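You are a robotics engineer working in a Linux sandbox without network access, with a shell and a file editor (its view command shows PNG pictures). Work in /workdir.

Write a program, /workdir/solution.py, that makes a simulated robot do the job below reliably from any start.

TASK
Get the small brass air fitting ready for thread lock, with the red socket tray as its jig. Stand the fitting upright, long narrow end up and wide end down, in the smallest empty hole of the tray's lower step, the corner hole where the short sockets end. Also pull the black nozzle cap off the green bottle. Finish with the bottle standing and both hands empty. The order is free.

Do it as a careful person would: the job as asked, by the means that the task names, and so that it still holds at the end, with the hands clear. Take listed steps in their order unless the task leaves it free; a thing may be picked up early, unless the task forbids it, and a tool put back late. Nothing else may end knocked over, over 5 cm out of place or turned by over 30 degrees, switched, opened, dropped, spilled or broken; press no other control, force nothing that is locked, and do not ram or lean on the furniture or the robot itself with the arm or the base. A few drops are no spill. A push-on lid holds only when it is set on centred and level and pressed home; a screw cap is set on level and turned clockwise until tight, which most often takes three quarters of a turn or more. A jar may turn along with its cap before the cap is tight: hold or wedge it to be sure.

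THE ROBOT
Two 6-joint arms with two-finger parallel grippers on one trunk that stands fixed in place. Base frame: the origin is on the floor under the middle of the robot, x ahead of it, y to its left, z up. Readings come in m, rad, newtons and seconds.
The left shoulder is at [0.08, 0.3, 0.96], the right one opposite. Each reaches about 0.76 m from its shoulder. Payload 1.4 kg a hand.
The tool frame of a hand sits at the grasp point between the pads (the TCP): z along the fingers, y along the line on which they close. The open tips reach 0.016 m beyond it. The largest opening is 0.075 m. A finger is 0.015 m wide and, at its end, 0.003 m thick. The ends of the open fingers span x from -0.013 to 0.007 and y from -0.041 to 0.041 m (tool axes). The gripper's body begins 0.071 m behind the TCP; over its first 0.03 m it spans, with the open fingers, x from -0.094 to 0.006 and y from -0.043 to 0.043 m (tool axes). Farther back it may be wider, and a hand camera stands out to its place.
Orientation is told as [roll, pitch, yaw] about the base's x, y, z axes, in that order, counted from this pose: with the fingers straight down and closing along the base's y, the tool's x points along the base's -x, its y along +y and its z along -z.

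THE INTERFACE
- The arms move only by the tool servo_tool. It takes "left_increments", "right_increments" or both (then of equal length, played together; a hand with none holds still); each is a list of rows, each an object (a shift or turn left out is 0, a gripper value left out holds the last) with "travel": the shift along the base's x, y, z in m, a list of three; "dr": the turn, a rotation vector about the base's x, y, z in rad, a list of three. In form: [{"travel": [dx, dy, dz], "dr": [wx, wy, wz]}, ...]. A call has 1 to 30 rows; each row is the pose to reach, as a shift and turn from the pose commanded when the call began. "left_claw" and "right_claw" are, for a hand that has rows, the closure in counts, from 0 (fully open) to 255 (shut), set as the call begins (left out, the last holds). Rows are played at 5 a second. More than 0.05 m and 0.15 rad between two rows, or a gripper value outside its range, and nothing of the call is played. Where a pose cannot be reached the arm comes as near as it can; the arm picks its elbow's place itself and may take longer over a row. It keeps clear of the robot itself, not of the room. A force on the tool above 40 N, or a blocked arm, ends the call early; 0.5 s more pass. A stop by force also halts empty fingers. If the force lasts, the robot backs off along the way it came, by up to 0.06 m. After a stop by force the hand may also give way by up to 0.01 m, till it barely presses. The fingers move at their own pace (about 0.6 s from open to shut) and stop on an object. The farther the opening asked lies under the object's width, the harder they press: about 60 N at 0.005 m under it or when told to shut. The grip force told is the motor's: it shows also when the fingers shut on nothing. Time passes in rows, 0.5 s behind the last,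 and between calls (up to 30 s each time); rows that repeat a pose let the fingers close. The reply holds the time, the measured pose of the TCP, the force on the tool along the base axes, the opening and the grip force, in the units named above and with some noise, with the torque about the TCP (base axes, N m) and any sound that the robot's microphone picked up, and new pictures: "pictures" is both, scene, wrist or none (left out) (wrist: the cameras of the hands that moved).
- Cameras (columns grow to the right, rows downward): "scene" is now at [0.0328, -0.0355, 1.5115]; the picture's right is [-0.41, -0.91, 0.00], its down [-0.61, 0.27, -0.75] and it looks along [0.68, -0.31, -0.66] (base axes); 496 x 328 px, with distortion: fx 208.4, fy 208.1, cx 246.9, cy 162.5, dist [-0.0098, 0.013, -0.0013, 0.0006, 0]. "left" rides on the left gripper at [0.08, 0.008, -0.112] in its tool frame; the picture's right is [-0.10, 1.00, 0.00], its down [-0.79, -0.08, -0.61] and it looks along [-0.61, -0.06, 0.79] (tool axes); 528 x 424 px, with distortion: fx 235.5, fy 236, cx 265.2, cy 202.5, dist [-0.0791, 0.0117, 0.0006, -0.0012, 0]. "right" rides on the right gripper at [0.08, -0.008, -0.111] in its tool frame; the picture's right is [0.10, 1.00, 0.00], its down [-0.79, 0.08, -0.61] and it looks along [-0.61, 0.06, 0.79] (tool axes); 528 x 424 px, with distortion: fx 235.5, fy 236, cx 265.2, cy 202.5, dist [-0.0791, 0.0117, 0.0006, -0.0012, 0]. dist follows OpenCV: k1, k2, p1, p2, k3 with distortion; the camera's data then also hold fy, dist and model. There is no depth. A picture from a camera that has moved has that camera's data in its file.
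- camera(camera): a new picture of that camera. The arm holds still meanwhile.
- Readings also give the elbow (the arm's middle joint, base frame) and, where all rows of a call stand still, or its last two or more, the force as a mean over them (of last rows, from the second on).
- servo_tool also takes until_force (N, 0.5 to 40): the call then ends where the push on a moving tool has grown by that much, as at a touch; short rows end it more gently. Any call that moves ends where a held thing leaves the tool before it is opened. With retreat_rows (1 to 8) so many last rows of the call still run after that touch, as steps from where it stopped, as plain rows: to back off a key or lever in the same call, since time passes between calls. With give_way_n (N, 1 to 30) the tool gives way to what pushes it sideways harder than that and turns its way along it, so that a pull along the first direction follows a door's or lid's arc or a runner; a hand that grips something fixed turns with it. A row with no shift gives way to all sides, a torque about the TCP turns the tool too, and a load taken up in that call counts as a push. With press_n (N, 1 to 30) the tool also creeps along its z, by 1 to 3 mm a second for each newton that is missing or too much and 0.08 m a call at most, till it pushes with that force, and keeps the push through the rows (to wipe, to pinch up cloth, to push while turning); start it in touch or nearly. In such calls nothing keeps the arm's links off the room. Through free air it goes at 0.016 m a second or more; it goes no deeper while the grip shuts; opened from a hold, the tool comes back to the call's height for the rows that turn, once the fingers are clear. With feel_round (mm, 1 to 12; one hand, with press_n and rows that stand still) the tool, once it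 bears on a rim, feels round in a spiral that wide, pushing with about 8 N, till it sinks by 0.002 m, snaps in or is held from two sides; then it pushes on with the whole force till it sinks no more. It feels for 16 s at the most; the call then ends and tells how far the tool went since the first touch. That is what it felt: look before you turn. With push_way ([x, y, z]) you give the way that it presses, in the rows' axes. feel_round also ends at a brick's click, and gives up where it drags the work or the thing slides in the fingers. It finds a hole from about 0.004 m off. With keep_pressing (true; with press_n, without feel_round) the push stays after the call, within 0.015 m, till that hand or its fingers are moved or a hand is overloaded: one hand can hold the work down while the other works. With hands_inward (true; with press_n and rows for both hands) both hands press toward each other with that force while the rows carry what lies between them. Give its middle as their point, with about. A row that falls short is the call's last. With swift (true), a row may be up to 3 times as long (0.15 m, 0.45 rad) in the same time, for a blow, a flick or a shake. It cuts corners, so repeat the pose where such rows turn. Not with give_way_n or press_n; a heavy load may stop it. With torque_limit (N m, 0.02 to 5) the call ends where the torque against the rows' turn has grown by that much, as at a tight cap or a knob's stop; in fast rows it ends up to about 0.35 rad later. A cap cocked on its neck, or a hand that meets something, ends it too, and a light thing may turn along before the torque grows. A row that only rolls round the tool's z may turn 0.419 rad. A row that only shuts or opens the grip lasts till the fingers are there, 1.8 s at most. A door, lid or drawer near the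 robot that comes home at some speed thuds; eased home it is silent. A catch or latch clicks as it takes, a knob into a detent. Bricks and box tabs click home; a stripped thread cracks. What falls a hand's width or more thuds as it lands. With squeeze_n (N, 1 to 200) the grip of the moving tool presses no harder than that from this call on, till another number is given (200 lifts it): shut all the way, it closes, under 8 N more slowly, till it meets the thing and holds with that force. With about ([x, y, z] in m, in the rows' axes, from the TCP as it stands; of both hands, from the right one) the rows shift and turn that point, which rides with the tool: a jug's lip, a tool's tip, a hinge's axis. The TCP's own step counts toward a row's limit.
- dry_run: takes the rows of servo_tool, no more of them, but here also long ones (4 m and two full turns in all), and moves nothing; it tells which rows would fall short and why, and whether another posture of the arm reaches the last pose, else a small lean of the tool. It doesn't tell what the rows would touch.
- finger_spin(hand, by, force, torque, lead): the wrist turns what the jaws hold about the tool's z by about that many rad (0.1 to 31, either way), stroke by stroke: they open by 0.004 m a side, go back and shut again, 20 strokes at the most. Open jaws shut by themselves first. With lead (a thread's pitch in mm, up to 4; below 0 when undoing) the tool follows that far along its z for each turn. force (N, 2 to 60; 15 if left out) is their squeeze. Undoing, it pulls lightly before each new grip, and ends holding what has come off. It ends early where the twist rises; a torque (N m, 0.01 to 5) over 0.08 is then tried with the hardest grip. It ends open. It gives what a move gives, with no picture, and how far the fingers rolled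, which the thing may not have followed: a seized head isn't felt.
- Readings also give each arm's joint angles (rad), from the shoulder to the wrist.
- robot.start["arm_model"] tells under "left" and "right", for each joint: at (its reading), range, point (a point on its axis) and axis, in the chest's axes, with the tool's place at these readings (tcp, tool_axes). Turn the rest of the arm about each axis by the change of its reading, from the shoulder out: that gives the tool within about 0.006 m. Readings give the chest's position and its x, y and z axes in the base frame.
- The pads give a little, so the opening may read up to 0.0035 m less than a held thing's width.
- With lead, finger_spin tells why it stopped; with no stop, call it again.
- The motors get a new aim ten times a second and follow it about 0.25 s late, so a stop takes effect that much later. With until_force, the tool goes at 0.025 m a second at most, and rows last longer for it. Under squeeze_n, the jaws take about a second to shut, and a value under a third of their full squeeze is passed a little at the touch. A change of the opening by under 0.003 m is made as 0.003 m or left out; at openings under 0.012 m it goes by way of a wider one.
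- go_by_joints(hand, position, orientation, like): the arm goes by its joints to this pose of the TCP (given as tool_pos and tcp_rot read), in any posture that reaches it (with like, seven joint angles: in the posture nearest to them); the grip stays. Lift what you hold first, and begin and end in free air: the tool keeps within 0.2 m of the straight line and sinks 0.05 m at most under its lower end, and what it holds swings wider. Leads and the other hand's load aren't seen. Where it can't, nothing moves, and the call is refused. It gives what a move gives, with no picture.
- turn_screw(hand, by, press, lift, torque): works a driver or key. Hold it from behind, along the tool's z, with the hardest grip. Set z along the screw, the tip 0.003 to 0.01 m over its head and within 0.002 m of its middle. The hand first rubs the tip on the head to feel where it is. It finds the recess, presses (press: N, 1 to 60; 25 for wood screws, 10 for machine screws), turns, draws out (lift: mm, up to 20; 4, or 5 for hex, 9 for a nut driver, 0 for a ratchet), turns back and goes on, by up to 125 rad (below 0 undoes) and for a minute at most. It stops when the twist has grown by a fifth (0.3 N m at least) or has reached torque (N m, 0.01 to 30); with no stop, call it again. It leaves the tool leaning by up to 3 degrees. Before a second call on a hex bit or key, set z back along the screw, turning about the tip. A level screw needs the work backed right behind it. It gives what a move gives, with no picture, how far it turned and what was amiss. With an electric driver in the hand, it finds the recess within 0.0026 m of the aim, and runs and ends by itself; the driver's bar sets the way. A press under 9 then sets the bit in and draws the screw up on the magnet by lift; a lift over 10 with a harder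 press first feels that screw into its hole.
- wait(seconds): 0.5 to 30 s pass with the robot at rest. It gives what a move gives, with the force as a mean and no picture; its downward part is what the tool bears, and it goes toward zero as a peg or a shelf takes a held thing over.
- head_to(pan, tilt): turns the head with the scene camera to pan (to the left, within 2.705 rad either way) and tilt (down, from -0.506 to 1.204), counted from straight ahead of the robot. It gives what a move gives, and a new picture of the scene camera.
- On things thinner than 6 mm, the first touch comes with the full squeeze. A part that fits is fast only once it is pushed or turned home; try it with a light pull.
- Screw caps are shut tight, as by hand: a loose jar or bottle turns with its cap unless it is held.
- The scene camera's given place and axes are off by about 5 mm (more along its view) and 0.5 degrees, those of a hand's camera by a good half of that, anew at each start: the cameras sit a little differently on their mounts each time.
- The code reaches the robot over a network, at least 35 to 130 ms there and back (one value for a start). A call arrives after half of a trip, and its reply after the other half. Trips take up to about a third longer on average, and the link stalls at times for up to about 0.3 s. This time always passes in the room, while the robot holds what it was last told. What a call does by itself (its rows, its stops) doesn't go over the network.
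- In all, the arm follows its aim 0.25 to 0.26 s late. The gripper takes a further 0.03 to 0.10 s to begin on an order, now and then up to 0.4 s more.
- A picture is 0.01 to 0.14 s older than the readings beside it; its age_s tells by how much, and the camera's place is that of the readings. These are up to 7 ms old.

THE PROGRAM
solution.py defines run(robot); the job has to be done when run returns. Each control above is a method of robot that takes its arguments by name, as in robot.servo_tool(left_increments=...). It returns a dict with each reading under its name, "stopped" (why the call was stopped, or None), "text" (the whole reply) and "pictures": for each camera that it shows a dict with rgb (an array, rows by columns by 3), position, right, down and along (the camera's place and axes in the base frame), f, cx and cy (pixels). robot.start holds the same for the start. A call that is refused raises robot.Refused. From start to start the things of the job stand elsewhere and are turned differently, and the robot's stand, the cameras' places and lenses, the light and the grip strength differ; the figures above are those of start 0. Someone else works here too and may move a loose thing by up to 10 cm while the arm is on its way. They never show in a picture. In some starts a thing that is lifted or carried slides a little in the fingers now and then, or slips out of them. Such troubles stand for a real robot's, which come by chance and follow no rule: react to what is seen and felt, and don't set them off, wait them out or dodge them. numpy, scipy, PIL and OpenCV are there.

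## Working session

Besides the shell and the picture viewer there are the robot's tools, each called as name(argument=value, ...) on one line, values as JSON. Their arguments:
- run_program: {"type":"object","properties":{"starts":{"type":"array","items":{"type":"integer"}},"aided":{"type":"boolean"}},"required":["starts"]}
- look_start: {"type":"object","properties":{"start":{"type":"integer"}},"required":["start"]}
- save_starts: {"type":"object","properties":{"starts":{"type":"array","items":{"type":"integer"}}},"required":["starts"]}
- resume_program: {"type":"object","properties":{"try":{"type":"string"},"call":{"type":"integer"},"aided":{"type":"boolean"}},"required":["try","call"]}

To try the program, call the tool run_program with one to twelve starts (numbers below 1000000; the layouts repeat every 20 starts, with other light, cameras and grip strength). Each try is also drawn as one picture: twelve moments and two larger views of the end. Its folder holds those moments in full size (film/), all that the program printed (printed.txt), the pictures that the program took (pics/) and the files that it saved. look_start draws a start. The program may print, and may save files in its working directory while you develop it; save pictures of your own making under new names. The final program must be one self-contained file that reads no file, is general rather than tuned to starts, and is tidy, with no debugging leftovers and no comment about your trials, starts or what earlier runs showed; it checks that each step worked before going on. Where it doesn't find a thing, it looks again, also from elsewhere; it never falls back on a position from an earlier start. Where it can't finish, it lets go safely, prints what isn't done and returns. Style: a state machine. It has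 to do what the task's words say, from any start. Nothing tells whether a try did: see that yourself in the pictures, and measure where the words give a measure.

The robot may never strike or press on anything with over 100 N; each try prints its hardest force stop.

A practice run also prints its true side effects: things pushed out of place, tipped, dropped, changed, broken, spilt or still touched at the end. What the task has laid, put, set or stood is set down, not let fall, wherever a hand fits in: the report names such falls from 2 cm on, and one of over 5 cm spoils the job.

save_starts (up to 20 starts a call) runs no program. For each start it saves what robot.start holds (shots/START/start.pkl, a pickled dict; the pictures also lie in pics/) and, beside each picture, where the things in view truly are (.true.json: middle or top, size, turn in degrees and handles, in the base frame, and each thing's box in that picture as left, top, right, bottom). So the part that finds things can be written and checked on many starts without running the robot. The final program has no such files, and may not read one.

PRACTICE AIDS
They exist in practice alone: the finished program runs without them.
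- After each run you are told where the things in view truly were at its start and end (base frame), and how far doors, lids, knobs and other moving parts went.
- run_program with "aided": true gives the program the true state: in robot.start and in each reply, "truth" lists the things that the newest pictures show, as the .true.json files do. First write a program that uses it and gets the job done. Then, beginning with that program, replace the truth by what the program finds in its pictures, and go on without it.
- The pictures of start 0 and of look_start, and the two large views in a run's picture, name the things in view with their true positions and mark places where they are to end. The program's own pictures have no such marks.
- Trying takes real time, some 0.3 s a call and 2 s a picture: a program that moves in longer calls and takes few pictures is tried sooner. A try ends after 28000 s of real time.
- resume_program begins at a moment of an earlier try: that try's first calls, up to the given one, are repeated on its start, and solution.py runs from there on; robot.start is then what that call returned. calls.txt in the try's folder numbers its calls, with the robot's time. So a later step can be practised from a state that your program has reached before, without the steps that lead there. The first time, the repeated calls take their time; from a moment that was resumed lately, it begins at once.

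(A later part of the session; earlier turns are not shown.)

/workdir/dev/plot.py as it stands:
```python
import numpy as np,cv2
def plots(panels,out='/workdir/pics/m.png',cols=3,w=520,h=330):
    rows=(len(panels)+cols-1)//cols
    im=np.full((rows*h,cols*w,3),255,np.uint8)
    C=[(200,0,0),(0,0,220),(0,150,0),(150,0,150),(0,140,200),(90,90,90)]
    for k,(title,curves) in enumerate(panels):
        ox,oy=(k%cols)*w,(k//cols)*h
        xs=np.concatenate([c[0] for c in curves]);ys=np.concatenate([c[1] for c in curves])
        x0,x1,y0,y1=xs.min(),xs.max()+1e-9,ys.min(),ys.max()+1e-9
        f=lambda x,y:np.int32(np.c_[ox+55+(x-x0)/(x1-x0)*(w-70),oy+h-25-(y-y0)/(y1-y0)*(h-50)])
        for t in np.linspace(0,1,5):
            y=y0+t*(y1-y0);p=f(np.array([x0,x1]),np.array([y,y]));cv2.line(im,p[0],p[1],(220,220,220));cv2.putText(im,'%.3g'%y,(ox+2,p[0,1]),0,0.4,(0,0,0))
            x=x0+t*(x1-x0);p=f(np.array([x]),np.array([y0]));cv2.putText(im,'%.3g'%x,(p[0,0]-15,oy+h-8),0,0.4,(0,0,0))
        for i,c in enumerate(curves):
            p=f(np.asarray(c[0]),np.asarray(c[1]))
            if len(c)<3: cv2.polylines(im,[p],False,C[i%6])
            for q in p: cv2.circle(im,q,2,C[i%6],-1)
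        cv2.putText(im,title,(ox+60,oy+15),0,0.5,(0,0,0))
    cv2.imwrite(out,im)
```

```bash
cd /workdir; cat dev/devlog.py dev/ex7.py dev/ex8.py dev/show.py dev/clear.py
```

```text
# ======================= development only
import pickle
np.set_printoptions(precision=3, suppress=True, linewidth=200)
LOG, SHOTS, TRUTH = [], [], {}
class Logged:
    Refused = Exception
    def __init__(s, robot):
        s.robot = robot; s.start = robot.start; s.Refused = robot.Refused; s.note('start', {}, robot.start)
    def note(s, name, kw, r):
        for t in r.get('truth', []): TRUTH[t['name']] = t
        LOG.append((name, kw, r))
        if r.get('stopped') or any('reach' in k for k in r): print('   !!', len(LOG)-1, r.get('stopped'), [k for k in r if 'reach' in k])
        for k in r:
            if 'sound' in k or 'heard' in k: print('   !!', len(LOG)-1, k, r[k])
    def __getattr__(s, name):
        def call(**kw):
            r = getattr(s.robot, name)(**kw); s.note(name, kw, r); return r
        return call
def tr(name, key='centre'):
    return np.array(TRUTH[name][key], float) if name in TRUTH else np.full(3, np.nan)
def mm(v): return np.round(np.asarray(v) * 1e3, 1)
def hole_true(): return tr('red tray front row 1/4 hole', 'top') - [0, 0, 0.004]
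def dump(): pickle.dump((LOG, SHOTS), open('log.pkl', 'wb'))
PINCH = np.array([-1, 0, 10.5]) * MM
def placing(point, target, axes): return Pose(target - axes @ point, axes)
def run(robot):
    robot=Logged(robot)
    try: go(robot)
    finally: dump()
def go(robot):
    b=Belief(); head=Head(robot,b); L=Hand(robot,b,'left'); R=Hand(robot,b,'right')
    tray=Thing(b,TRAY,red_look,4); fit=Thing(b,FITTING,brass_look,1.5,FITTING_GRIP); bottle=Thing(b,BOTTLE,bottle_look,3)
    def look(h,tag):
        pic=h.picture(); out=f'{len(LOG)-1} {tag}'
        for nm,th,hid in (('tray',tray,bottle.solids()+fit.solids()),('fit',fit,[])):
            if th.holder: th.loosen(0.15*MM,0.5*DEG)
            m=Match(h,pic,th,h.solids()+hid)
            if m.count>15 and m.support>0.45: b.accept(m)
            out+=f' | {nm} n{m.count} s{m.support:.2f} u{m.surprise:.1f} b{m.blur:.2f}'
        e=h.eye_for(b.mean,pic).inverse()
        SHOTS.append(dict(call=len(LOG)-1,side=h.name,tag=tag,opening=h.opening,**{k:((e*v.pose).origin,(e*v.pose).axes) for k,v in dict(tray=tray,fit=fit,hand=h).items()}))
        est=fit.pose([0,0,0.0135])-tray.pose.origin; tru=tr('brass air fitting')-hole_true()
        print(out,'est',mm(est),'err',mm(est-tru),'tilt',round(np.arccos(fit.pose.axes[2,2])/DEG,1),TRUTH.get('brass air fitting',{}).get('tilt'),'inhand',mm(h.pose.inverse()(fit.pose(FITTING_GRIP))),'F',h.force)
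    for h,sg in ((R,-1),(L,1)):
        if h.pose.origin[2]<1.0: h.go(Pose(np.r_[h.pose.origin[:2],0.995],tool_axes(15*DEG,0)))
        h.go(Pose([0.31,0.51*sg,1.07],tool_axes(35*DEG,sg*35*DEG)))
    pic=head.picture_toward(-0.15,0.85); eye=pic.read_pose
    sc,xy,yaw=search_tray(pic,eye); tray.stand(xy,yaw,20*MM,4*DEG); b.accept(Match(head,pic,tray)); eye=head.eye_for(b.mean,pic)
    c=search_upright(pic,eye,brass_look(pic.rgb)[0],np.array([3,8,13,18,23])*MM,16*MM,45*MM,2.5*MM); print(c[:3]); fit.stand(c[0][1],0,12*MM,20*DEG)
    c=search_upright(pic,eye,greenness(pic.rgb),np.array([10,30,50,70,90])*MM,45*MM,190*MM,5*MM); print(c[:3]); bottle.stand(c[0][1],0,20*MM,20*DEG)
    az=R.arm.azimuth_to(fit.pose.origin)
    R.go(placing(PINCH,fit.pose.origin+0.13*UP-0.06*heading(az),tool_axes(30*DEG,az)),rest=2); look(R,'high')
    paz=tray.yaw+20*DEG
    for tilt in np.arange(35,54)*DEG:
        q,ok=R.joints_for(placing(PINCH,tray.pose([0,0,0.05]),tool_axes(tilt,paz)))
        if ok and q[2]>0.75: break
    print('tilt',tilt/DEG,'off',b.mean[R.offsets]/DEG)
    ax=tool_axes(tilt,az)
    R.go(placing(PINCH,fit.pose(FITTING_GRIP)+0.06*UP+0.0*heading(az),tool_axes(tilt-10*DEG,az)),rest=2); look(R,'mid')
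    R.go(placing(PINCH,fit.pose(FITTING_GRIP)+0.025*UP,ax),rest=2,opening=30*MM); look(R,'low')
    R.go(placing(PINCH,fit.pose(FITTING_GRIP)+0.006*UP,ax),pace=6*MM)
    for i in range(3):
        ok=R.settle(placing(PINCH,fit.pose(FITTING_GRIP),ax),0.8*MM,1*MM,PINCH); look(R,f'at {ok}')
        if np.linalg.norm(R.pose(PINCH)-fit.pose(FITTING_GRIP))<1.3*MM: break
    R.set_jaws(0); print('opening',R.opening)
    fit.pass_to(R); fit.loosen(np.array([0.2,1,0.2])*MM,1*DEG); look(R,'gripped')
    R.shift(0.028*UP,pace=10*MM); look(R,'lifted')
    def over(z,back=0):
        a=fit.in_hand.axes[:,2]
        return placing(fit.in_hand.origin,tray.pose.origin+z*UP-back*heading(paz),tool_axes(np.arctan2(-a[0],-a[2]),paz))
    R.go(over(0.032,0.035),pace=15*MM); look(R,'near')
    R.go(over(0.030),pace=8*MM); look(R,'over')
    for i in range(3):
        ok=R.settle(over(0.020),0.5*MM,1.5*MM,fit.in_hand.origin); look(R,f'hover {ok}')
        if np.linalg.norm((fit.pose.origin-tray.pose.origin)[:2])<0.6*MM: break
    for i in range(14):
        z=fit.pose.origin[2]-BENCH_Z
        if z<6*MM: break
        g=over(z-2.5*MM); R.nudge(Pose(R.pose.origin+g(fit.in_hand.origin)-fit.pose.origin,g.axes))
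        print('    step',mm(fit.pose.origin-tray.pose.origin),'lead',mm(R.commanded.origin-R.read_pose.origin),R.force)
        if i%2: look(R,'down')
    look(R,'in')
    R.set_jaws(16*MM); fit.pass_to(None); fit.loosen(2*MM,3*DEG); look(R,'open')
    R.shift(0.03*UP-0.01*heading(paz),pace=8*MM); look(R,'up')
def placing(point, target, axes): return Pose(target - axes @ point, axes)
def run(robot):
    robot=Logged(robot)
    try: go(robot)
    finally: dump()
def go(robot):
    b=Belief(); head=Head(robot,b); L=Hand(robot,b,'left'); R=Hand(robot,b,'right')
    tray=Thing(b,TRAY,red_look,4); bottle=Thing(b,BOTTLE,bottle_look,3)
    def look(h,tag,things=('tray','bot')):
        pic=h.picture(); out=f'{len(LOG)-1} {h.name} {tag}'
        o=R if h is L else L
        for nm,th,hid in (('tray',tray,bottle.solids()),('bot',bottle,[])):
            if nm not in things: continue
            m=Match(h,pic,th,h.solids()+o.solids()+hid)
            if m.count>15 and m.support>0.4: b.accept(m)
            out+=f' | {nm} n{m.count} s{m.support:.2f} u{m.surprise:.1f} b{m.blur:.2f}'
        e=h.eye_for(b.mean,pic).inverse()
        SHOTS.append(dict(call=len(LOG)-1,side=h.name,tag=tag,opening=h.opening,**{k:((e*v.pose).origin,(e*v.pose).axes) for k,v in dict(tray=tray,bottle=bottle,hand=h).items()}))
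        est=bottle.pose([0,0,0.075])-tray.pose.origin; tru=tr('thread lock bottle')-hole_true()
        print(out,'err',mm(est-tru),'yaw',round(bottle.yaw/DEG),TRUTH['thread lock bottle']['yaw'],TRUTH['thread lock bottle']['tilt'],'F',h.force)
        return pic
    for h,sg in ((R,-1),(L,1)):
        if h.pose.origin[2]<1.0: h.go(Pose(np.r_[h.pose.origin[:2],0.995],tool_axes(15*DEG,0)))
        h.go(Pose([0.31,0.51*sg,1.07],tool_axes(35*DEG,sg*35*DEG)))
    pic=head.picture_toward(-0.15,0.85); eye=pic.read_pose
    sc,xy,yaw=search_tray(pic,eye); tray.stand(xy,yaw,20*MM,4*DEG); b.accept(Match(head,pic,tray)); eye=head.eye_for(b.mean,pic)
    bottle.stand(tr('thread lock bottle')+tray.pose.origin-hole_true(),TRUTH['thread lock bottle']['yaw']*DEG,15*MM,10*DEG)
    H,P=R,L; ha,pa=55*DEG,-50*DEG
    for h,az in ((H,ha),(P,pa)):
        h.go(Pose(bottle.pose.origin+0.18*UP-0.14*heading(az),tool_axes(45*DEG,az)),rest=2); look(h,'far')
    hold=lambda back,up=0: Pose(bottle.pose.origin+(0.078+up)*UP-back*heading(ha),tool_axes(72*DEG,ha))
    H.go(hold(0.07,0.02),rest=2); look(H,'before')
    H.settle(hold(0.06),2*MM,2*MM); look(H,'before')
    H.go(hold(0.0),pace=12*MM); H.settle(hold(0),1*MM,2*MM); look(H,'at'); H.settle(hold(0),1*MM,2*MM)
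    H.set_jaws(0,rest=8,squeeze_n=30); print('holder opening',H.opening,LOG[-1][2]['right_gripper_force']); bottle.loosen(np.array([3,3,0])*MM,np.array([1,1,10])*DEG); look(H,'held')
    NIP=np.array([-1,0,10])*MM
    nip=lambda back,up=0: placing(NIP,bottle.pose([0,0,0.1335])+up*UP-back*heading(pa),tool_axes(47*DEG,pa))
    P.go(nip(0.05,0.03),rest=2,opening=40*MM); look(P,'before')
    P.go(nip(0.0,0.008),pace=10*MM); P.settle(nip(0),1*MM,1*MM,NIP); look(P,'at'); P.settle(nip(0),1*MM,1*MM,NIP); look(P,'at')
    P.set_jaws(0); print('puller opening',P.opening,LOG[-1][2]['left_gripper_force']); look(P,'nipped')
    p0,h0=P.pose.origin,H.pose.origin
    for i in range(16):
        r=robot.servo_tool(left_increments=[{'travel':[0,0,0.005]}]*3,right_increments=[{'travel':[0,0,-0.003 if i<8 else 0]}]*3,pictures='scene')
        P.commanded=P.commanded.shifted([0,0,0.005]); H.commanded=H.commanded.shifted([0,0,-0.003 if i<8 else 0]); P.read(r); H.read(r)
        print(i,'P',mm(P.pose.origin-p0),P.force,P.opening,'H',mm(H.pose.origin-h0),H.force,H.opening,'cap',tr('nozzle cap'),TRUTH['nozzle cap']['tilt'],'bottle',tr('thread lock bottle'),TRUTH['thread lock bottle']['tilt'],r['text'].count('sound'))
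        if P.pose.origin[2]-p0[2]>0.055: break
    look(P,'pulled',('tray',)); look(H,'pulled',())
    print(LOG[-3][2]['text'])
from core import *
import sys
def load(run):
    LOG,SHOTS=pickle.load(open(f'/workdir/runs/{run}/log.pkl','rb')); return LOG,SHOTS
def pic_of(LOG,s):
    return Picture(LOG[s['call']][2]['pictures'][s['side']]).balanced(Hand.GRIPPER_TINT,Hand.GRIPPER_IN_PICTURE)
if __name__=='__main__':
    LOG,SHOTS=load(sys.argv[1]); z=float(sys.argv[2]); cols=int(sys.argv[3]); want=[int(a) for a in sys.argv[4:]]
    ims=[]
    for s in SHOTS:
        if want and s['call'] not in want: continue
        pic=pic_of(LOG,s); P={k:Pose(*v) for k,v in s.items() if isinstance(v,tuple)}
        fs=finger_shape(s['opening']); hid=[P['hand'](p) for p in fs.parts+fs.clutter]
        items=[(fs,P['hand'],[],dark_look)]
        for k,sh,lk in (('tray',TRAY,red_look),('fit',FITTING,brass_look),('bottle',BOTTLE,bottle_look),('cap',CAP,bottle_look)):
            if k in P: items.append((sh,P[k],hid,lk))
        c=pic.project(P['hand']([0,0,0.01])); w,h=1600/cols/z/2,1300/cols/z/2
        if z>2.5 and 'fit' in P and 'cap' not in P: c=pic.project(P['fit']([0,0,0.013]))
        ims.append(label(overlay(pic,items,(c[0]-w,c[1]-h,c[0]+w,c[1]+h),z),f"{s['call']} {s['tag']}"))
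    sheet(ims,cols)
from core import *
from scipy.spatial import cKDTree, ConvexHull
def gripper(w):
    def pair(*c):
        c=np.array(c,float)*MM+[0,w/2+0.55*MM,0]; return [c,c*[1,-1,1]]
    def box(x,y,z): return np.array([(a,b,c) for a in x for b in y for c in z])*MM
    tip = [(-6, 0, 16), (5.6, 0, 16), (-6, 2.4, 16), (5.6, 2.4, 16)]
    knee = [(-26.4, 0, -10.9), (6, 0, -10.9), (-26.4, 3, -10.9), (6, 6.9, -10.9)]
    root = [(-37.6, 0, -30), (6, 0, -30), (-37.6, 8, -30), (6, 14.9, -30)]
    heel=[(-55,0,-44),(6,0,-44),(-55,14,-44),(6,22,-44)]
    base=[(x,y,z) for x in (-88,6) for y in (0,26) for z in (-47,-70)]
    return pair(*tip,*knee)+pair(*knee,*root)+pair(*root,*heel)+pair(*base)+[box((-94,6),(-45,45),(-68,-100)),box((-76,-12),(-32,32),(-100,-200)),box((-150,-80),(-32,32),(-125,-200)),box((0,98),(-22,22),(-100,-130))]
def pts(solids):
    out=[]; g=np.array([(a,b,1-a-b) for a in np.linspace(0,1,13) for b in np.linspace(0,1,13) if a+b<=1.0001])
    for s in solids:
        for t in ConvexHull(s).simplices: out.append(g@s[t])
    return np.vstack(out)
if __name__=='__main__':
  for wh in (29,45,56):
    H=pts(gripper(wh*MM))
    for th,zh,back in ((72,78,0),(75,78,6),(78,80,6),(78,80,10)):
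        tree=cKDTree(Pose([-back*MM,0,zh*MM],tool_axes(th*DEG,0))(H))
        out=f'wh {wh} tilt {th} z {zh} back {back}:'
        for wp,zp,tp in ((26,133.5,47),(22,146,50)):
            P=pts(gripper(wp*MM)); out+=f' | wp{wp} z{zp} '
            for sep in (90,105,120,135,150):
                ax=tool_axes(tp*DEG,-sep*DEG); out+='%4.0f'%(tree.query(Pose(np.array([0,0,zp*MM])-ax@[-0.001,0,0.010],ax)(P))[0].min()*1e3)
        print(out)
```

```bash
cd /workdir; cat dev/core.py dev/stiff.py dev/reach.py; cat runs/009_start10/printed.txt | cut -c1-260; ls runs/009_start10 runs/009_start10/film
```

```text
import glob,pickle
for f in sorted(glob.glob('/workdir/dev/src/*.py')): exec(compile(open(f).read(),f,'exec'))
from PIL import Image
np.set_printoptions(precision=4,suppress=True,linewidth=170)
def overlay(picture,items,box=None,z=3,flip=True):
    """items: (shape,pose in camera frame,hiding,look or None)"""
    im=cv2.resize(np.uint8(picture.rgb),None,fx=z,fy=z,interpolation=cv2.INTER_CUBIC)
    for shape,pose,hiding,look in items:
        P,N=outline(picture,shape,pose,hiding,2.5)
        if not len(P): continue
        px=picture.project(P); ok=np.ones(len(P),bool)
        if look:
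            off,ok=find_edges(*look(picture.rgb),px,N,2); ok&=np.abs(off)<1.1
        for p,o in zip(px,ok): cv2.circle(im,tuple(np.int32(((p+.5)*z-.5).round())),1,(0,255,0) if o else (0,255,255),-1)
    if box is not None:
        b=np.int32(np.array(box)*z); im=np.pad(im,((600,600),(600,600),(0,0)))[b[1]+600:b[3]+600,b[0]+600:b[2]+600]
    return im[::-1,::-1].copy() if flip else im
def sheet(ims,cols,out='/workdir/pics/m.png'):
    h=max(i.shape[0] for i in ims);w=max(i.shape[1] for i in ims)
    M=np.zeros((h*((len(ims)+cols-1)//cols),w*cols,3),np.uint8)
    for k,i in enumerate(ims): M[k//cols*h:k//cols*h+i.shape[0],k%cols*w:k%cols*w+i.shape[1]]=i
    Image.fromarray(M).save(out)
def label(im,t): cv2.putText(im,t,(3,14),0,0.5,(255,255,0),1); return im
def truth(rep,name):
    for t in rep.get('truth',[]):
        if t['name']==name: return t
def read_pose(r,side): return Pose(r[side+'_tool_pos'],Rotation.from_euler('xyz',r[side+'_tcp_rot']).as_matrix()@FINGERS_DOWN)
from show import *
from plot import plots
import sys
panels=[]
for run,side in (('009_start10','left'),('009_start10','right')):
    LOG,SHOTS=load(run); st=LOG[0][2]; arm=Arm(st,side); arm.low[2]=0.1; cmd=read_pose(st,side); X=[];Y=[]
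    for n,kw,r in LOG[1:]:
        if side+'_increments' not in kw: continue
        row=kw[side+'_increments'][-1]; cmd=Pose(cmd.origin+row['travel'],rotation(row.get('dr',[0,0,0]))@cmd.axes)
        q=np.array(r[side+'_joint angles'])[Arm.JOINTS]; qc,ok=arm.inverse(cmd,q); tool,P,D=arm.chain(q)
        J=np.r_[np.cross(D,tool.origin-P).T,D.T]; tau=-J.T@np.r_[r.get(side+'_mean force',r[side+'_wrist_force']),r[side+'_torque']]
        X.append(qc-q);Y.append(tau)
    X,Y=np.array(X),np.array(Y)
    for j in range(6):
        k=np.polyfit(X[:,j],Y[:,j],1); panels.append((f'{side} J{j+1} k={k[0]:.1f} c={k[1]:.2f}',[(X[:,j]*1e3,Y[:,j],0)]))
plots(panels,cols=3,h=260)
from core import *
import json
st=pickle.load(open('../shots/0/start.pkl','rb')); A={k:Arm(st,k) for k in ('left','right')}
for s in range(20):
    T={}
    for f in glob.glob(f'../shots/{s}/pics/*.true.json'):
        for t in json.load(open(f))['things']: T[t['name']]=t
    b=np.array(T['thread lock bottle']['centre']); out=f"{s} {b[:2]} yaw {T['thread lock bottle']['yaw']%180:.0f}"
    for k,arm in A.items():
        a0=arm.azimuth_to(b); out+=f' | {k[0]} rad {a0/DEG:.0f}'
        for nm,tilt,z,pt in (('H72',72,0.972,[-3,0,0]),('P48',48,1.035,[-1,0,9])):
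            ok=[]
            for d in range(-70,71,5):
                R=tool_axes(tilt*DEG,a0+d*DEG); p=np.r_[b[:2],z]-R@pt*MM
                q,r=arm.inverse(Pose(p,R),arm.rest)
                if r and q[2]>0.6: ok.append(round(a0/DEG+d))
            out+=f' {nm} {(min(ok),max(ok)) if ok else None}'
    print(out)
6 right far | tray n185 s0.88 u3.1 b0.09 | bot n52 s0.57 u0.9 b-0.04 err [ 2.8 -3.2 -0. ] yaw -170 -169.0 0 F [-4.3 -3.6 -3.5]
8 left far | tray n88 s0.81 u2.4 b0.38 | bot n57 s0.60 u0.9 b-0.05 err [ 6.1 -3.  -0. ] yaw -171 -169.0 0 F [-1.5  1.1  0.2]
10 right before | tray n22 s0.10 u0.8 b-0.03 | bot n120 s0.75 u2.3 b0.48 err [ 5.1 -2.2 -0. ] yaw -171 -169.0 0 F [-0.6 -0.9  2.3]
13 right before | tray n58 s0.23 u4.2 b-1.00 | bot n118 s0.77 u1.0 b0.63 err [ 5.2 -2.1 -0. ] yaw -171 -169.0 0 F [-1.1 -2.9 -0.1]
16 right at | tray n0 s0.00 u0.0 b0.00 | bot n139 s0.70 u1.1 b0.84 err [ 5.1 -1.9 -0. ] yaw -171 -169.0 0 F [-3.4 -3.7 -1. ]
holder opening 0.0455 27.1
19 right held | tray n0 s0.00 u0.0 b0.00 | bot n112 s0.69 u0.9 b0.59 err [ 6.1 -3.  -0. ] yaw -171 -168.0 1 F [-2.2 -0.9  0.5]
21 left before | tray n95 s0.83 u2.5 b0.26 | bot n72 s0.63 u1.3 b-0.18 err [ 6.5 -3.1 -0. ] yaw -171 -168.0 1 F [-4.   1.5 -3.3]
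31 left at | tray n122 s0.86 u1.9 b0.23 | bot n61 s0.55 u1.6 b-0.58 err [ 3.9  0.1 -0. ] yaw -171 -169.0 0 F [1.1 2.5 3.1]
40 left at | tray n119 s0.84 u1.0 b0.25 | bot n60 s0.55 u1.5 b-0.64 err [ 4.  0. -0.] yaw -171 -169.0 0 F [-3.   3.9 -0.3]
puller opening 0.0059 55.8
42 left nipped | tray n108 s0.79 u2.2 b0.21 | bot n30 s0.34 u1.7 b-0.75 err [ 3.3 -0.1 -0. ] yaw -171 -169.0 0 F [-3.6  0.2 -0.3]
0 P [0.1 0.1 0.3] [-4.8  2.2 -3.6] 0.0059 H [ 2.  -2.  -0.2] [-0.8 -0.6  2.3] 0.0451 cap [0.521 0.105 1.04 ] 1 bottle [0.521 0.106 0.975] 0 0
1 P [0.4 0.  1.9] [-4.6  1.3 -3.3] 0.0059 H [ 2.5 -1.3  0.7] [-0.1 -0.3  2. ] 0.0451 cap [0.521 0.106 1.041] 1 bottle [0.521 0.107 0.976] 1 0
2 P [0.7 0.9 3.3] [-3.9  0.2 -3.4] 0.0059 H [3.1 0.1 2.3] [1.3 0.6 1.7] 0.0451 cap [0.521 0.107 1.042] 2 bottle [0.522 0.108 0.978] 2 0
3 P [0.9 1.4 5.7] [-4.5  0.  -4.9] 0.0059 H [3.6 1.1 3.9] [0.7 1.8 3.1] 0.0451 cap [0.521 0.107 1.044] 2 bottle [0.522 0.109 0.98 ] 2 0
4 P [0.2 2.8 8.9] [-4.8  0.9 -5.8] 0.0059 H [4.1 2.9 6.7] [0.6 1.5 3.6] 0.0451 cap [0.521 0.108 1.047] 3 bottle [0.523 0.112 0.983] 3 0
5 P [ 0.5  3.  10.6] [-4.6  0.6 -5.7] 0.0059 H [4.4 3.9 8. ] [ 0.  -0.2  3.9] 0.0451 cap [0.521 0.109 1.049] 4 bottle [0.523 0.113 0.984] 4 0
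6 P [ 0.6  3.7 13.4] [-4.9  1.4 -7.3] 0.0059 H [ 5.3  4.7 10.3] [0.3 0.8 5.2] 0.0451 cap [0.521 0.11  1.051] 4 bottle [0.523 0.114 0.987] 5 0
7 P [ 1.   4.1 15.5] [-5.   0.9 -8.3] 0.0059 H [ 5.6  5.9 12.1] [-0.3  0.2  5.4] 0.0451 cap [0.522 0.11  1.053] 5 bottle [0.524 0.115 0.989] 5 0
8 P [ 0.9  5.  17.3] [-5.6  1.4 -9.4] 0.0059 H [ 5.5  6.7 13.7] [0.4 1.4 5.3] 0.0451 cap [0.521 0.111 1.055] 5 bottle [0.524 0.116 0.991] 5 0
9 P [ 0.8  5.5 19. ] [-4.2  0.7 -9.2] 0.0059 H [ 5.7  7.3 15.1] [0.9 0.1 6.9] 0.0451 cap [0.521 0.111 1.056] 5 bottle [0.524 0.117 0.992] 6 0
10 P [ 0.5  6.5 22.8] [ -6.    1.4 -10.6] 0.0059 H [ 5.8  8.9 18.4] [0.  0.4 6.4] 0.0451 cap [0.521 0.113 1.06 ] 5 bottle [0.524 0.118 0.995] 6 0
   !! 54 heard pop
11 P [ 2.1  2.1 42.2] [1.2 0.5 0. ] 0.0052 H [ 3.1  5.  -0.4] [-0.3  0.5  3.1] 0.0451 cap [0.523 0.107 1.08 ] 2 bottle [0.521 0.114 0.976] 2 0
12 P [ 2.   2.2 50.7] [-2.1  0.8 -2.2] 0.0052 H [ 3.1  5.  -0.4] [ 0.1 -0.1  2.7] 0.0451 cap [0.523 0.107 1.089] 3 bottle [0.521 0.114 0.976] 2 0
13 P [ 0.9  2.3 60.6] [-3.6  0.5 -3.6] 0.0052 H [ 3.1  5.  -0.4] [-0.4  0.2  3.2] 0.0451 cap [0.522 0.107 1.099] 3 bottle [0.521 0.114 0.976] 2 0
57 left pulled | tray n98 s0.75 u1.3 b0.12 err [ 3.6 -8.  -1. ] yaw -171 -167.0 2 F [-4.4  1.1 -3. ]
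58 right pulled err [ 3.6 -8.  -1. ] yaw -171 -167.0 2 F [-0.6 -0.3  4.3]
t: 75.6
left_tool_pos: [0.5126, 0.1165, 1.1086]
left_tcp_rot: [-0.047, -0.819, -0.788]
left_wrist_force: [-3.6, 0.5, -3.6]
left_mean force: [-5.1, 1.71, -4.04]
left_torque: [0.07, -0.1, 0.09]
left_opening: 0.0052
left_gripper_force: 55.5
left_joint angles: [0.279, 0.445, 0.0, 0.909, 1.054, 1.162, -0.372]
left_elbow: [0.189, 0.2629, 1.1978]
right_tool_pos: [0.5095, 0.1236, 1.0042]
right_tcp_rot: [-0.129, -1.4, 1.096]
right_wrist_force: [-0.4, 0.2, 3.2]
right_mean force: [-0.11, -0.34, 3.2]
right_torque: [-0.08, 0.24, -0.06]
right_opening: 0.0451
right_gripper_force: 26.3
right_joint angles: [0.688, 0.555, 0.0, 1.644, -0.452, 1.297, -0.07]
right_elbow: [0.1832, -0.199, 1.1838]
left joints allow a turn about the tool's z of: [1.745, -2.443]
right joints allow a turn about the tool's z of: [2.094, -1.92]
chest position: [0.0, -0.0001, 0.9601]
chest axes: [[1.0, 0.0, 0.0001], [0.0, 1.0, 0.0], [-0.0001, 0.0, 1.0]]
head pan, tilt: [-0.152, 0.848]
runs/009_start10:
calls.txt
film
film.png
log.pkl
pics
printed.txt
solution.py

runs/009_start10/film:
00_0s.png
01_6s.png
02_17s.png
03_28s.png
04_44s.png
05_55s.png
06_62s.png
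07_65s.png
08_68s.png
09_71s.png
10_74s.png
11_77s.png
```

View /workdir/start0/pics/000_scene.png

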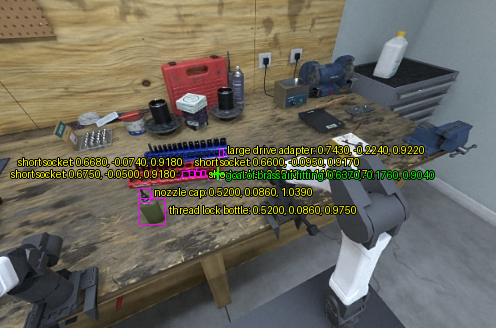

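View /workdir/runs/009_start10/film.png

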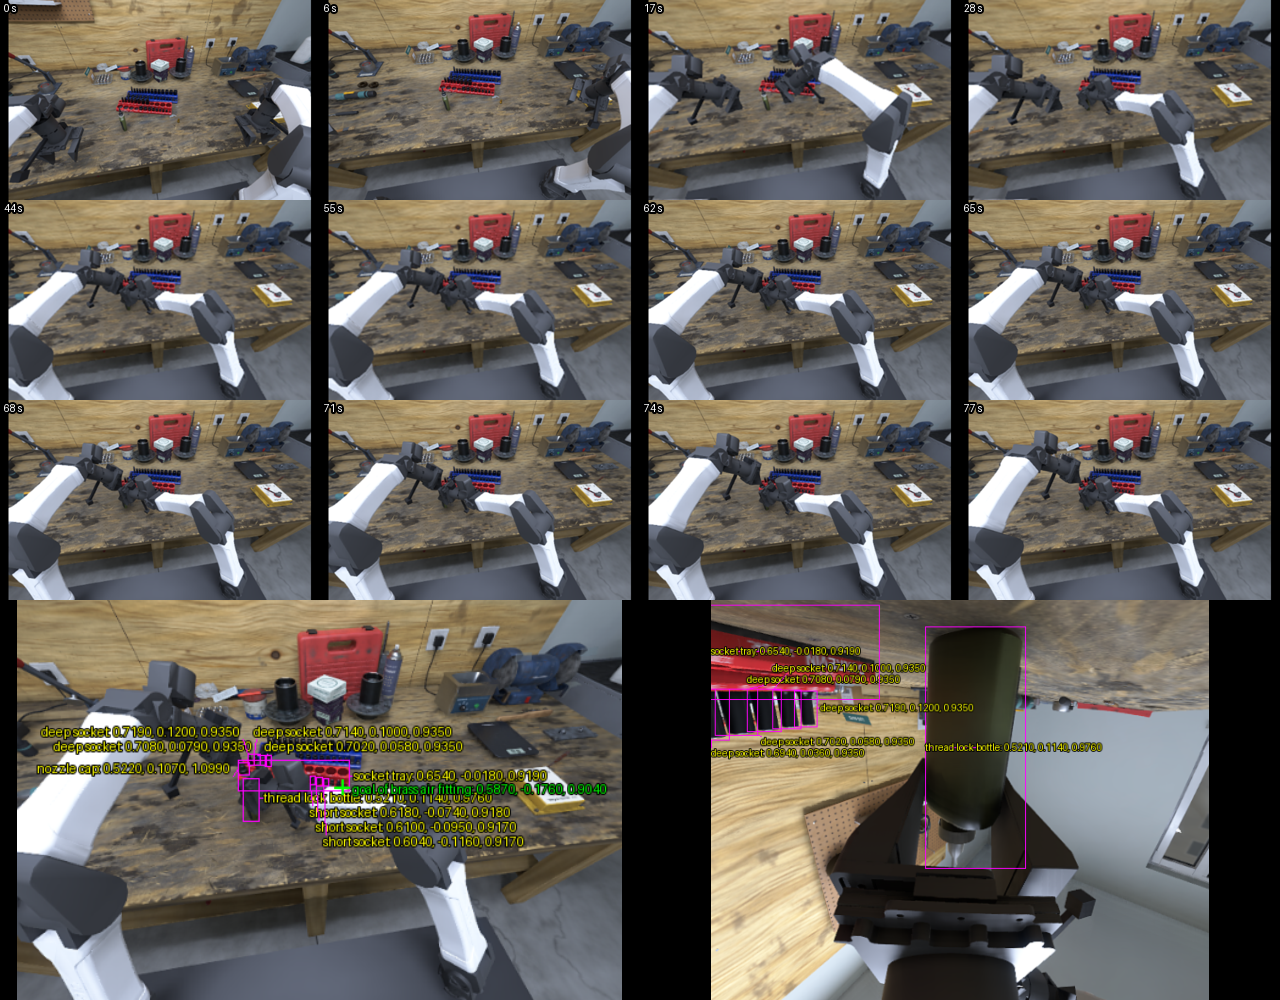

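```bash
cd /workdir/dev; python3 show.py 009_start10 1.5 3; cat ../runs/008_start10/printed.txt | cut -c1-240
```

```text
[(np.float32(0.6716825), array([ 0.503, -0.218]))]
[(np.float32(0.978147), array([0.49 , 0.095]))]
6 high | tray n140 s0.94 u2.4 b0.43 | fit n47 s1.00 u0.7 b-0.17 est [-79.9 -35.7  13.5] err [-1.9  0.3  0.5] tilt 0.0 0 inhand [-23.2   9.1 130.3] F [-3.9 -1.8 -2.8]
tilt 35.0 off [-0.412  0.634  0.478  3.592 -0.353  0.617]
8 mid | tray n189 s0.92 u1.6 b0.35 | fit n66 s1.00 u1.3 b-0.02 est [-78.4 -35.5  13.5] err [-0.4  0.5  0.5] tilt 0.0 0 inhand [26.9  2.5 69.4] F [-5.  -2.2 -1.7]
10 low | tray n107 s0.87 u1.3 b0.48 | fit n82 s1.00 u1.5 b0.06 est [-78.4 -35.3  13.5] err [-0.4  0.7  0.5] tilt 0.0 0 inhand [12.5  1.6 28.2] F [5.2 0.6 1.4]
17 at True | tray n84 s0.85 u0.9 b0.32 | fit n84 s0.97 u1.2 b-0.10 est [-78.4 -35.1  13.5] err [-0.4  0.9  0.5] tilt 0.0 0 inhand [-1.1 -0.1 10.1] F [ 2.7 -0.5  1.2]
opening 0.0085
19 gripped | tray n57 s0.85 u0.4 b0.21 | fit n48 s0.96 u0.4 b-0.14 est [-78.5 -35.   13.5] err [-0.5  1.  -0.5] tilt 0.3 0 inhand [-1.3  0.3 10. ] F [-0.4 -0.2 -0.5]
21 lifted | tray n57 s0.83 u0.8 b0.19 | fit n43 s0.88 u0.9 b-0.10 est [-80.8 -35.3  33. ] err [-0.8  0.7  0. ] tilt 1.3 1 inhand [-1.3  0.2 10. ] F [ 0.1 -0.3 -2.4]
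23 near | tray n172 s0.86 u0.5 b0.38 | fit n36 s0.71 u0.5 b0.00 est [-34.9  -3.3  48. ] err [ 0.1  0.7 -1. ] tilt 0.6 0 inhand [-1.1  0.2  9.9] F [-1.6 -0.7 -0.6]
25 over | tray n239 s0.87 u3.3 b0.26 | fit n22 s0.44 u0.8 b0.15 est [-2.1  5.1 45.8] err [ 0.9  0.1 -1.2] tilt 0.3 0 inhand [-1.1  0.2  9.8] F [-5.9 -1.5 -1.6]
29 hover True | tray n212 s0.88 u0.4 b0.30 | fit n21 s0.42 u0.7 b-0.06 est [-0.4 -0.2 34.8] err [ 1.6  0.8 -1.2] tilt 0.4 0 inhand [-1.1  0.2  9.7] F [-3.3 -0.9  0.2]
    step [ 0.2  0.4 21.6] lead [ 0.8 -1.  -5.9] [ 0.6 -0.3  0.7]
    step [ 0.1  0.4 21.5] lead [ 0.2 -1.  -6.6] [0.  0.5 1.2]
32 down | tray n214 s0.87 u2.4 b0.28 | fit n22 s0.42 u1.5 b0.02 est [ 0.2 -0.3 35. ] err [ 1.2  0.7 -1. ] tilt 0.5 0 inhand [-1.1  0.2  9.7] F [0.7 0.3 1.2]
    step [-0.3 -0.1 19.4] lead [ 0.2 -0.4 -4.8] [1.4 0.8 2. ]
    step [-0.5  0.2 18. ] lead [ 0.5 -0.4 -4.5] [2.7 0.7 1.3]
35 down | tray n205 s0.88 u2.2 b0.35 | fit n21 s0.40 u1.3 b0.13 est [-0.4 -0.4 31.2] err [ 0.6  0.6 -0.8] tilt 0.3 0 inhand [-1.1  0.2  9.7] F [2.2 1.5 1.2]
    step [ 0.5 -0.4 17.3] lead [ 0.   0.1 -5.2] [2.  0.9 1.6]
    step [-0.7 -0.7 14.6] lead [ 0.3  0.7 -3.2] [-0.9 -0.6  0.2]
38 down | tray n180 s0.83 u1.6 b0.33 | fit n8 s0.16 u0.2 b0.01 est [-1.1 -0.6 27.7] err [ 0.9  0.4 -1.3] tilt 0.2 0 inhand [-1.1  0.2  9.7] F [1.5 0.3 0.9]
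    step [-1.1 -0.5 13.7] lead [ 1.5  0.5 -4.2] [-0.6 -0.2  0.6]
    step [0.1 0.1 8.4] lead [ 1.1  0.8 -0.4] [3.3 1.5 1.6]
41 down | tray n145 s0.83 u3.2 b0.37 | fit n2 s0.04 u0.1 b0.06 est [-0.5  0.9 21.7] err [ 0.5  0.9 -1.3] tilt 0.8 1 inhand [-1.1  0.2  9.7] F [2.8 0.  1.6]
    step [-0.5  0.9  7.8] lead [ 1.1 -0.9 -3.1] [ 0.1  0.  -0.9]
    step [-0.6  0.2  6.1] lead [ 1.3 -1.  -3.2] [2.6 1.2 1.9]
44 down | tray n144 s0.84 u1.6 b0.45 | fit n5 s0.10 u0.5 b-0.18 est [-0.5  0.3 19.8] err [ 0.5  0.3 -1.2] tilt 0.5 0 inhand [-1.   0.2  9.7] F [3.7 1.  1.6]
    step [-0.4  0.   6. ] lead [ 1.1 -0.9 -4.6] [1.7 1.  1.8]
46 in | tray n143 s0.84 u1.3 b0.45 | fit n3 s0.06 u0.4 b-0.15 est [-0.5  0.3 19.7] err [ 0.5  0.3 -1.3] tilt 0.5 0 inhand [-1.   0.2  9.7] F [0.6 0.7 0.4]
48 open | tray n128 s0.80 u1.4 b0.46 | fit n6 s0.07 u0.7 b-0.04 est [ 0.4 -0.5 17.2] err [ 1.4 -0.5  0.2] tilt 0.7 0 inhand [-0.9  0.5  9.7] F [ 0.2 -0.8  0.2]
50 up | tray n186 s0.86 u3.4 b0.41 | fit n18 s0.23 u1.0 b-0.09 est [ 0.4 -0.5 17.2] err [ 1.4 -0.5  0.2] tilt 0.7 0 inhand [-0.4  2.3 29.4] F [ 0.2 -1.1 -1.8]
```

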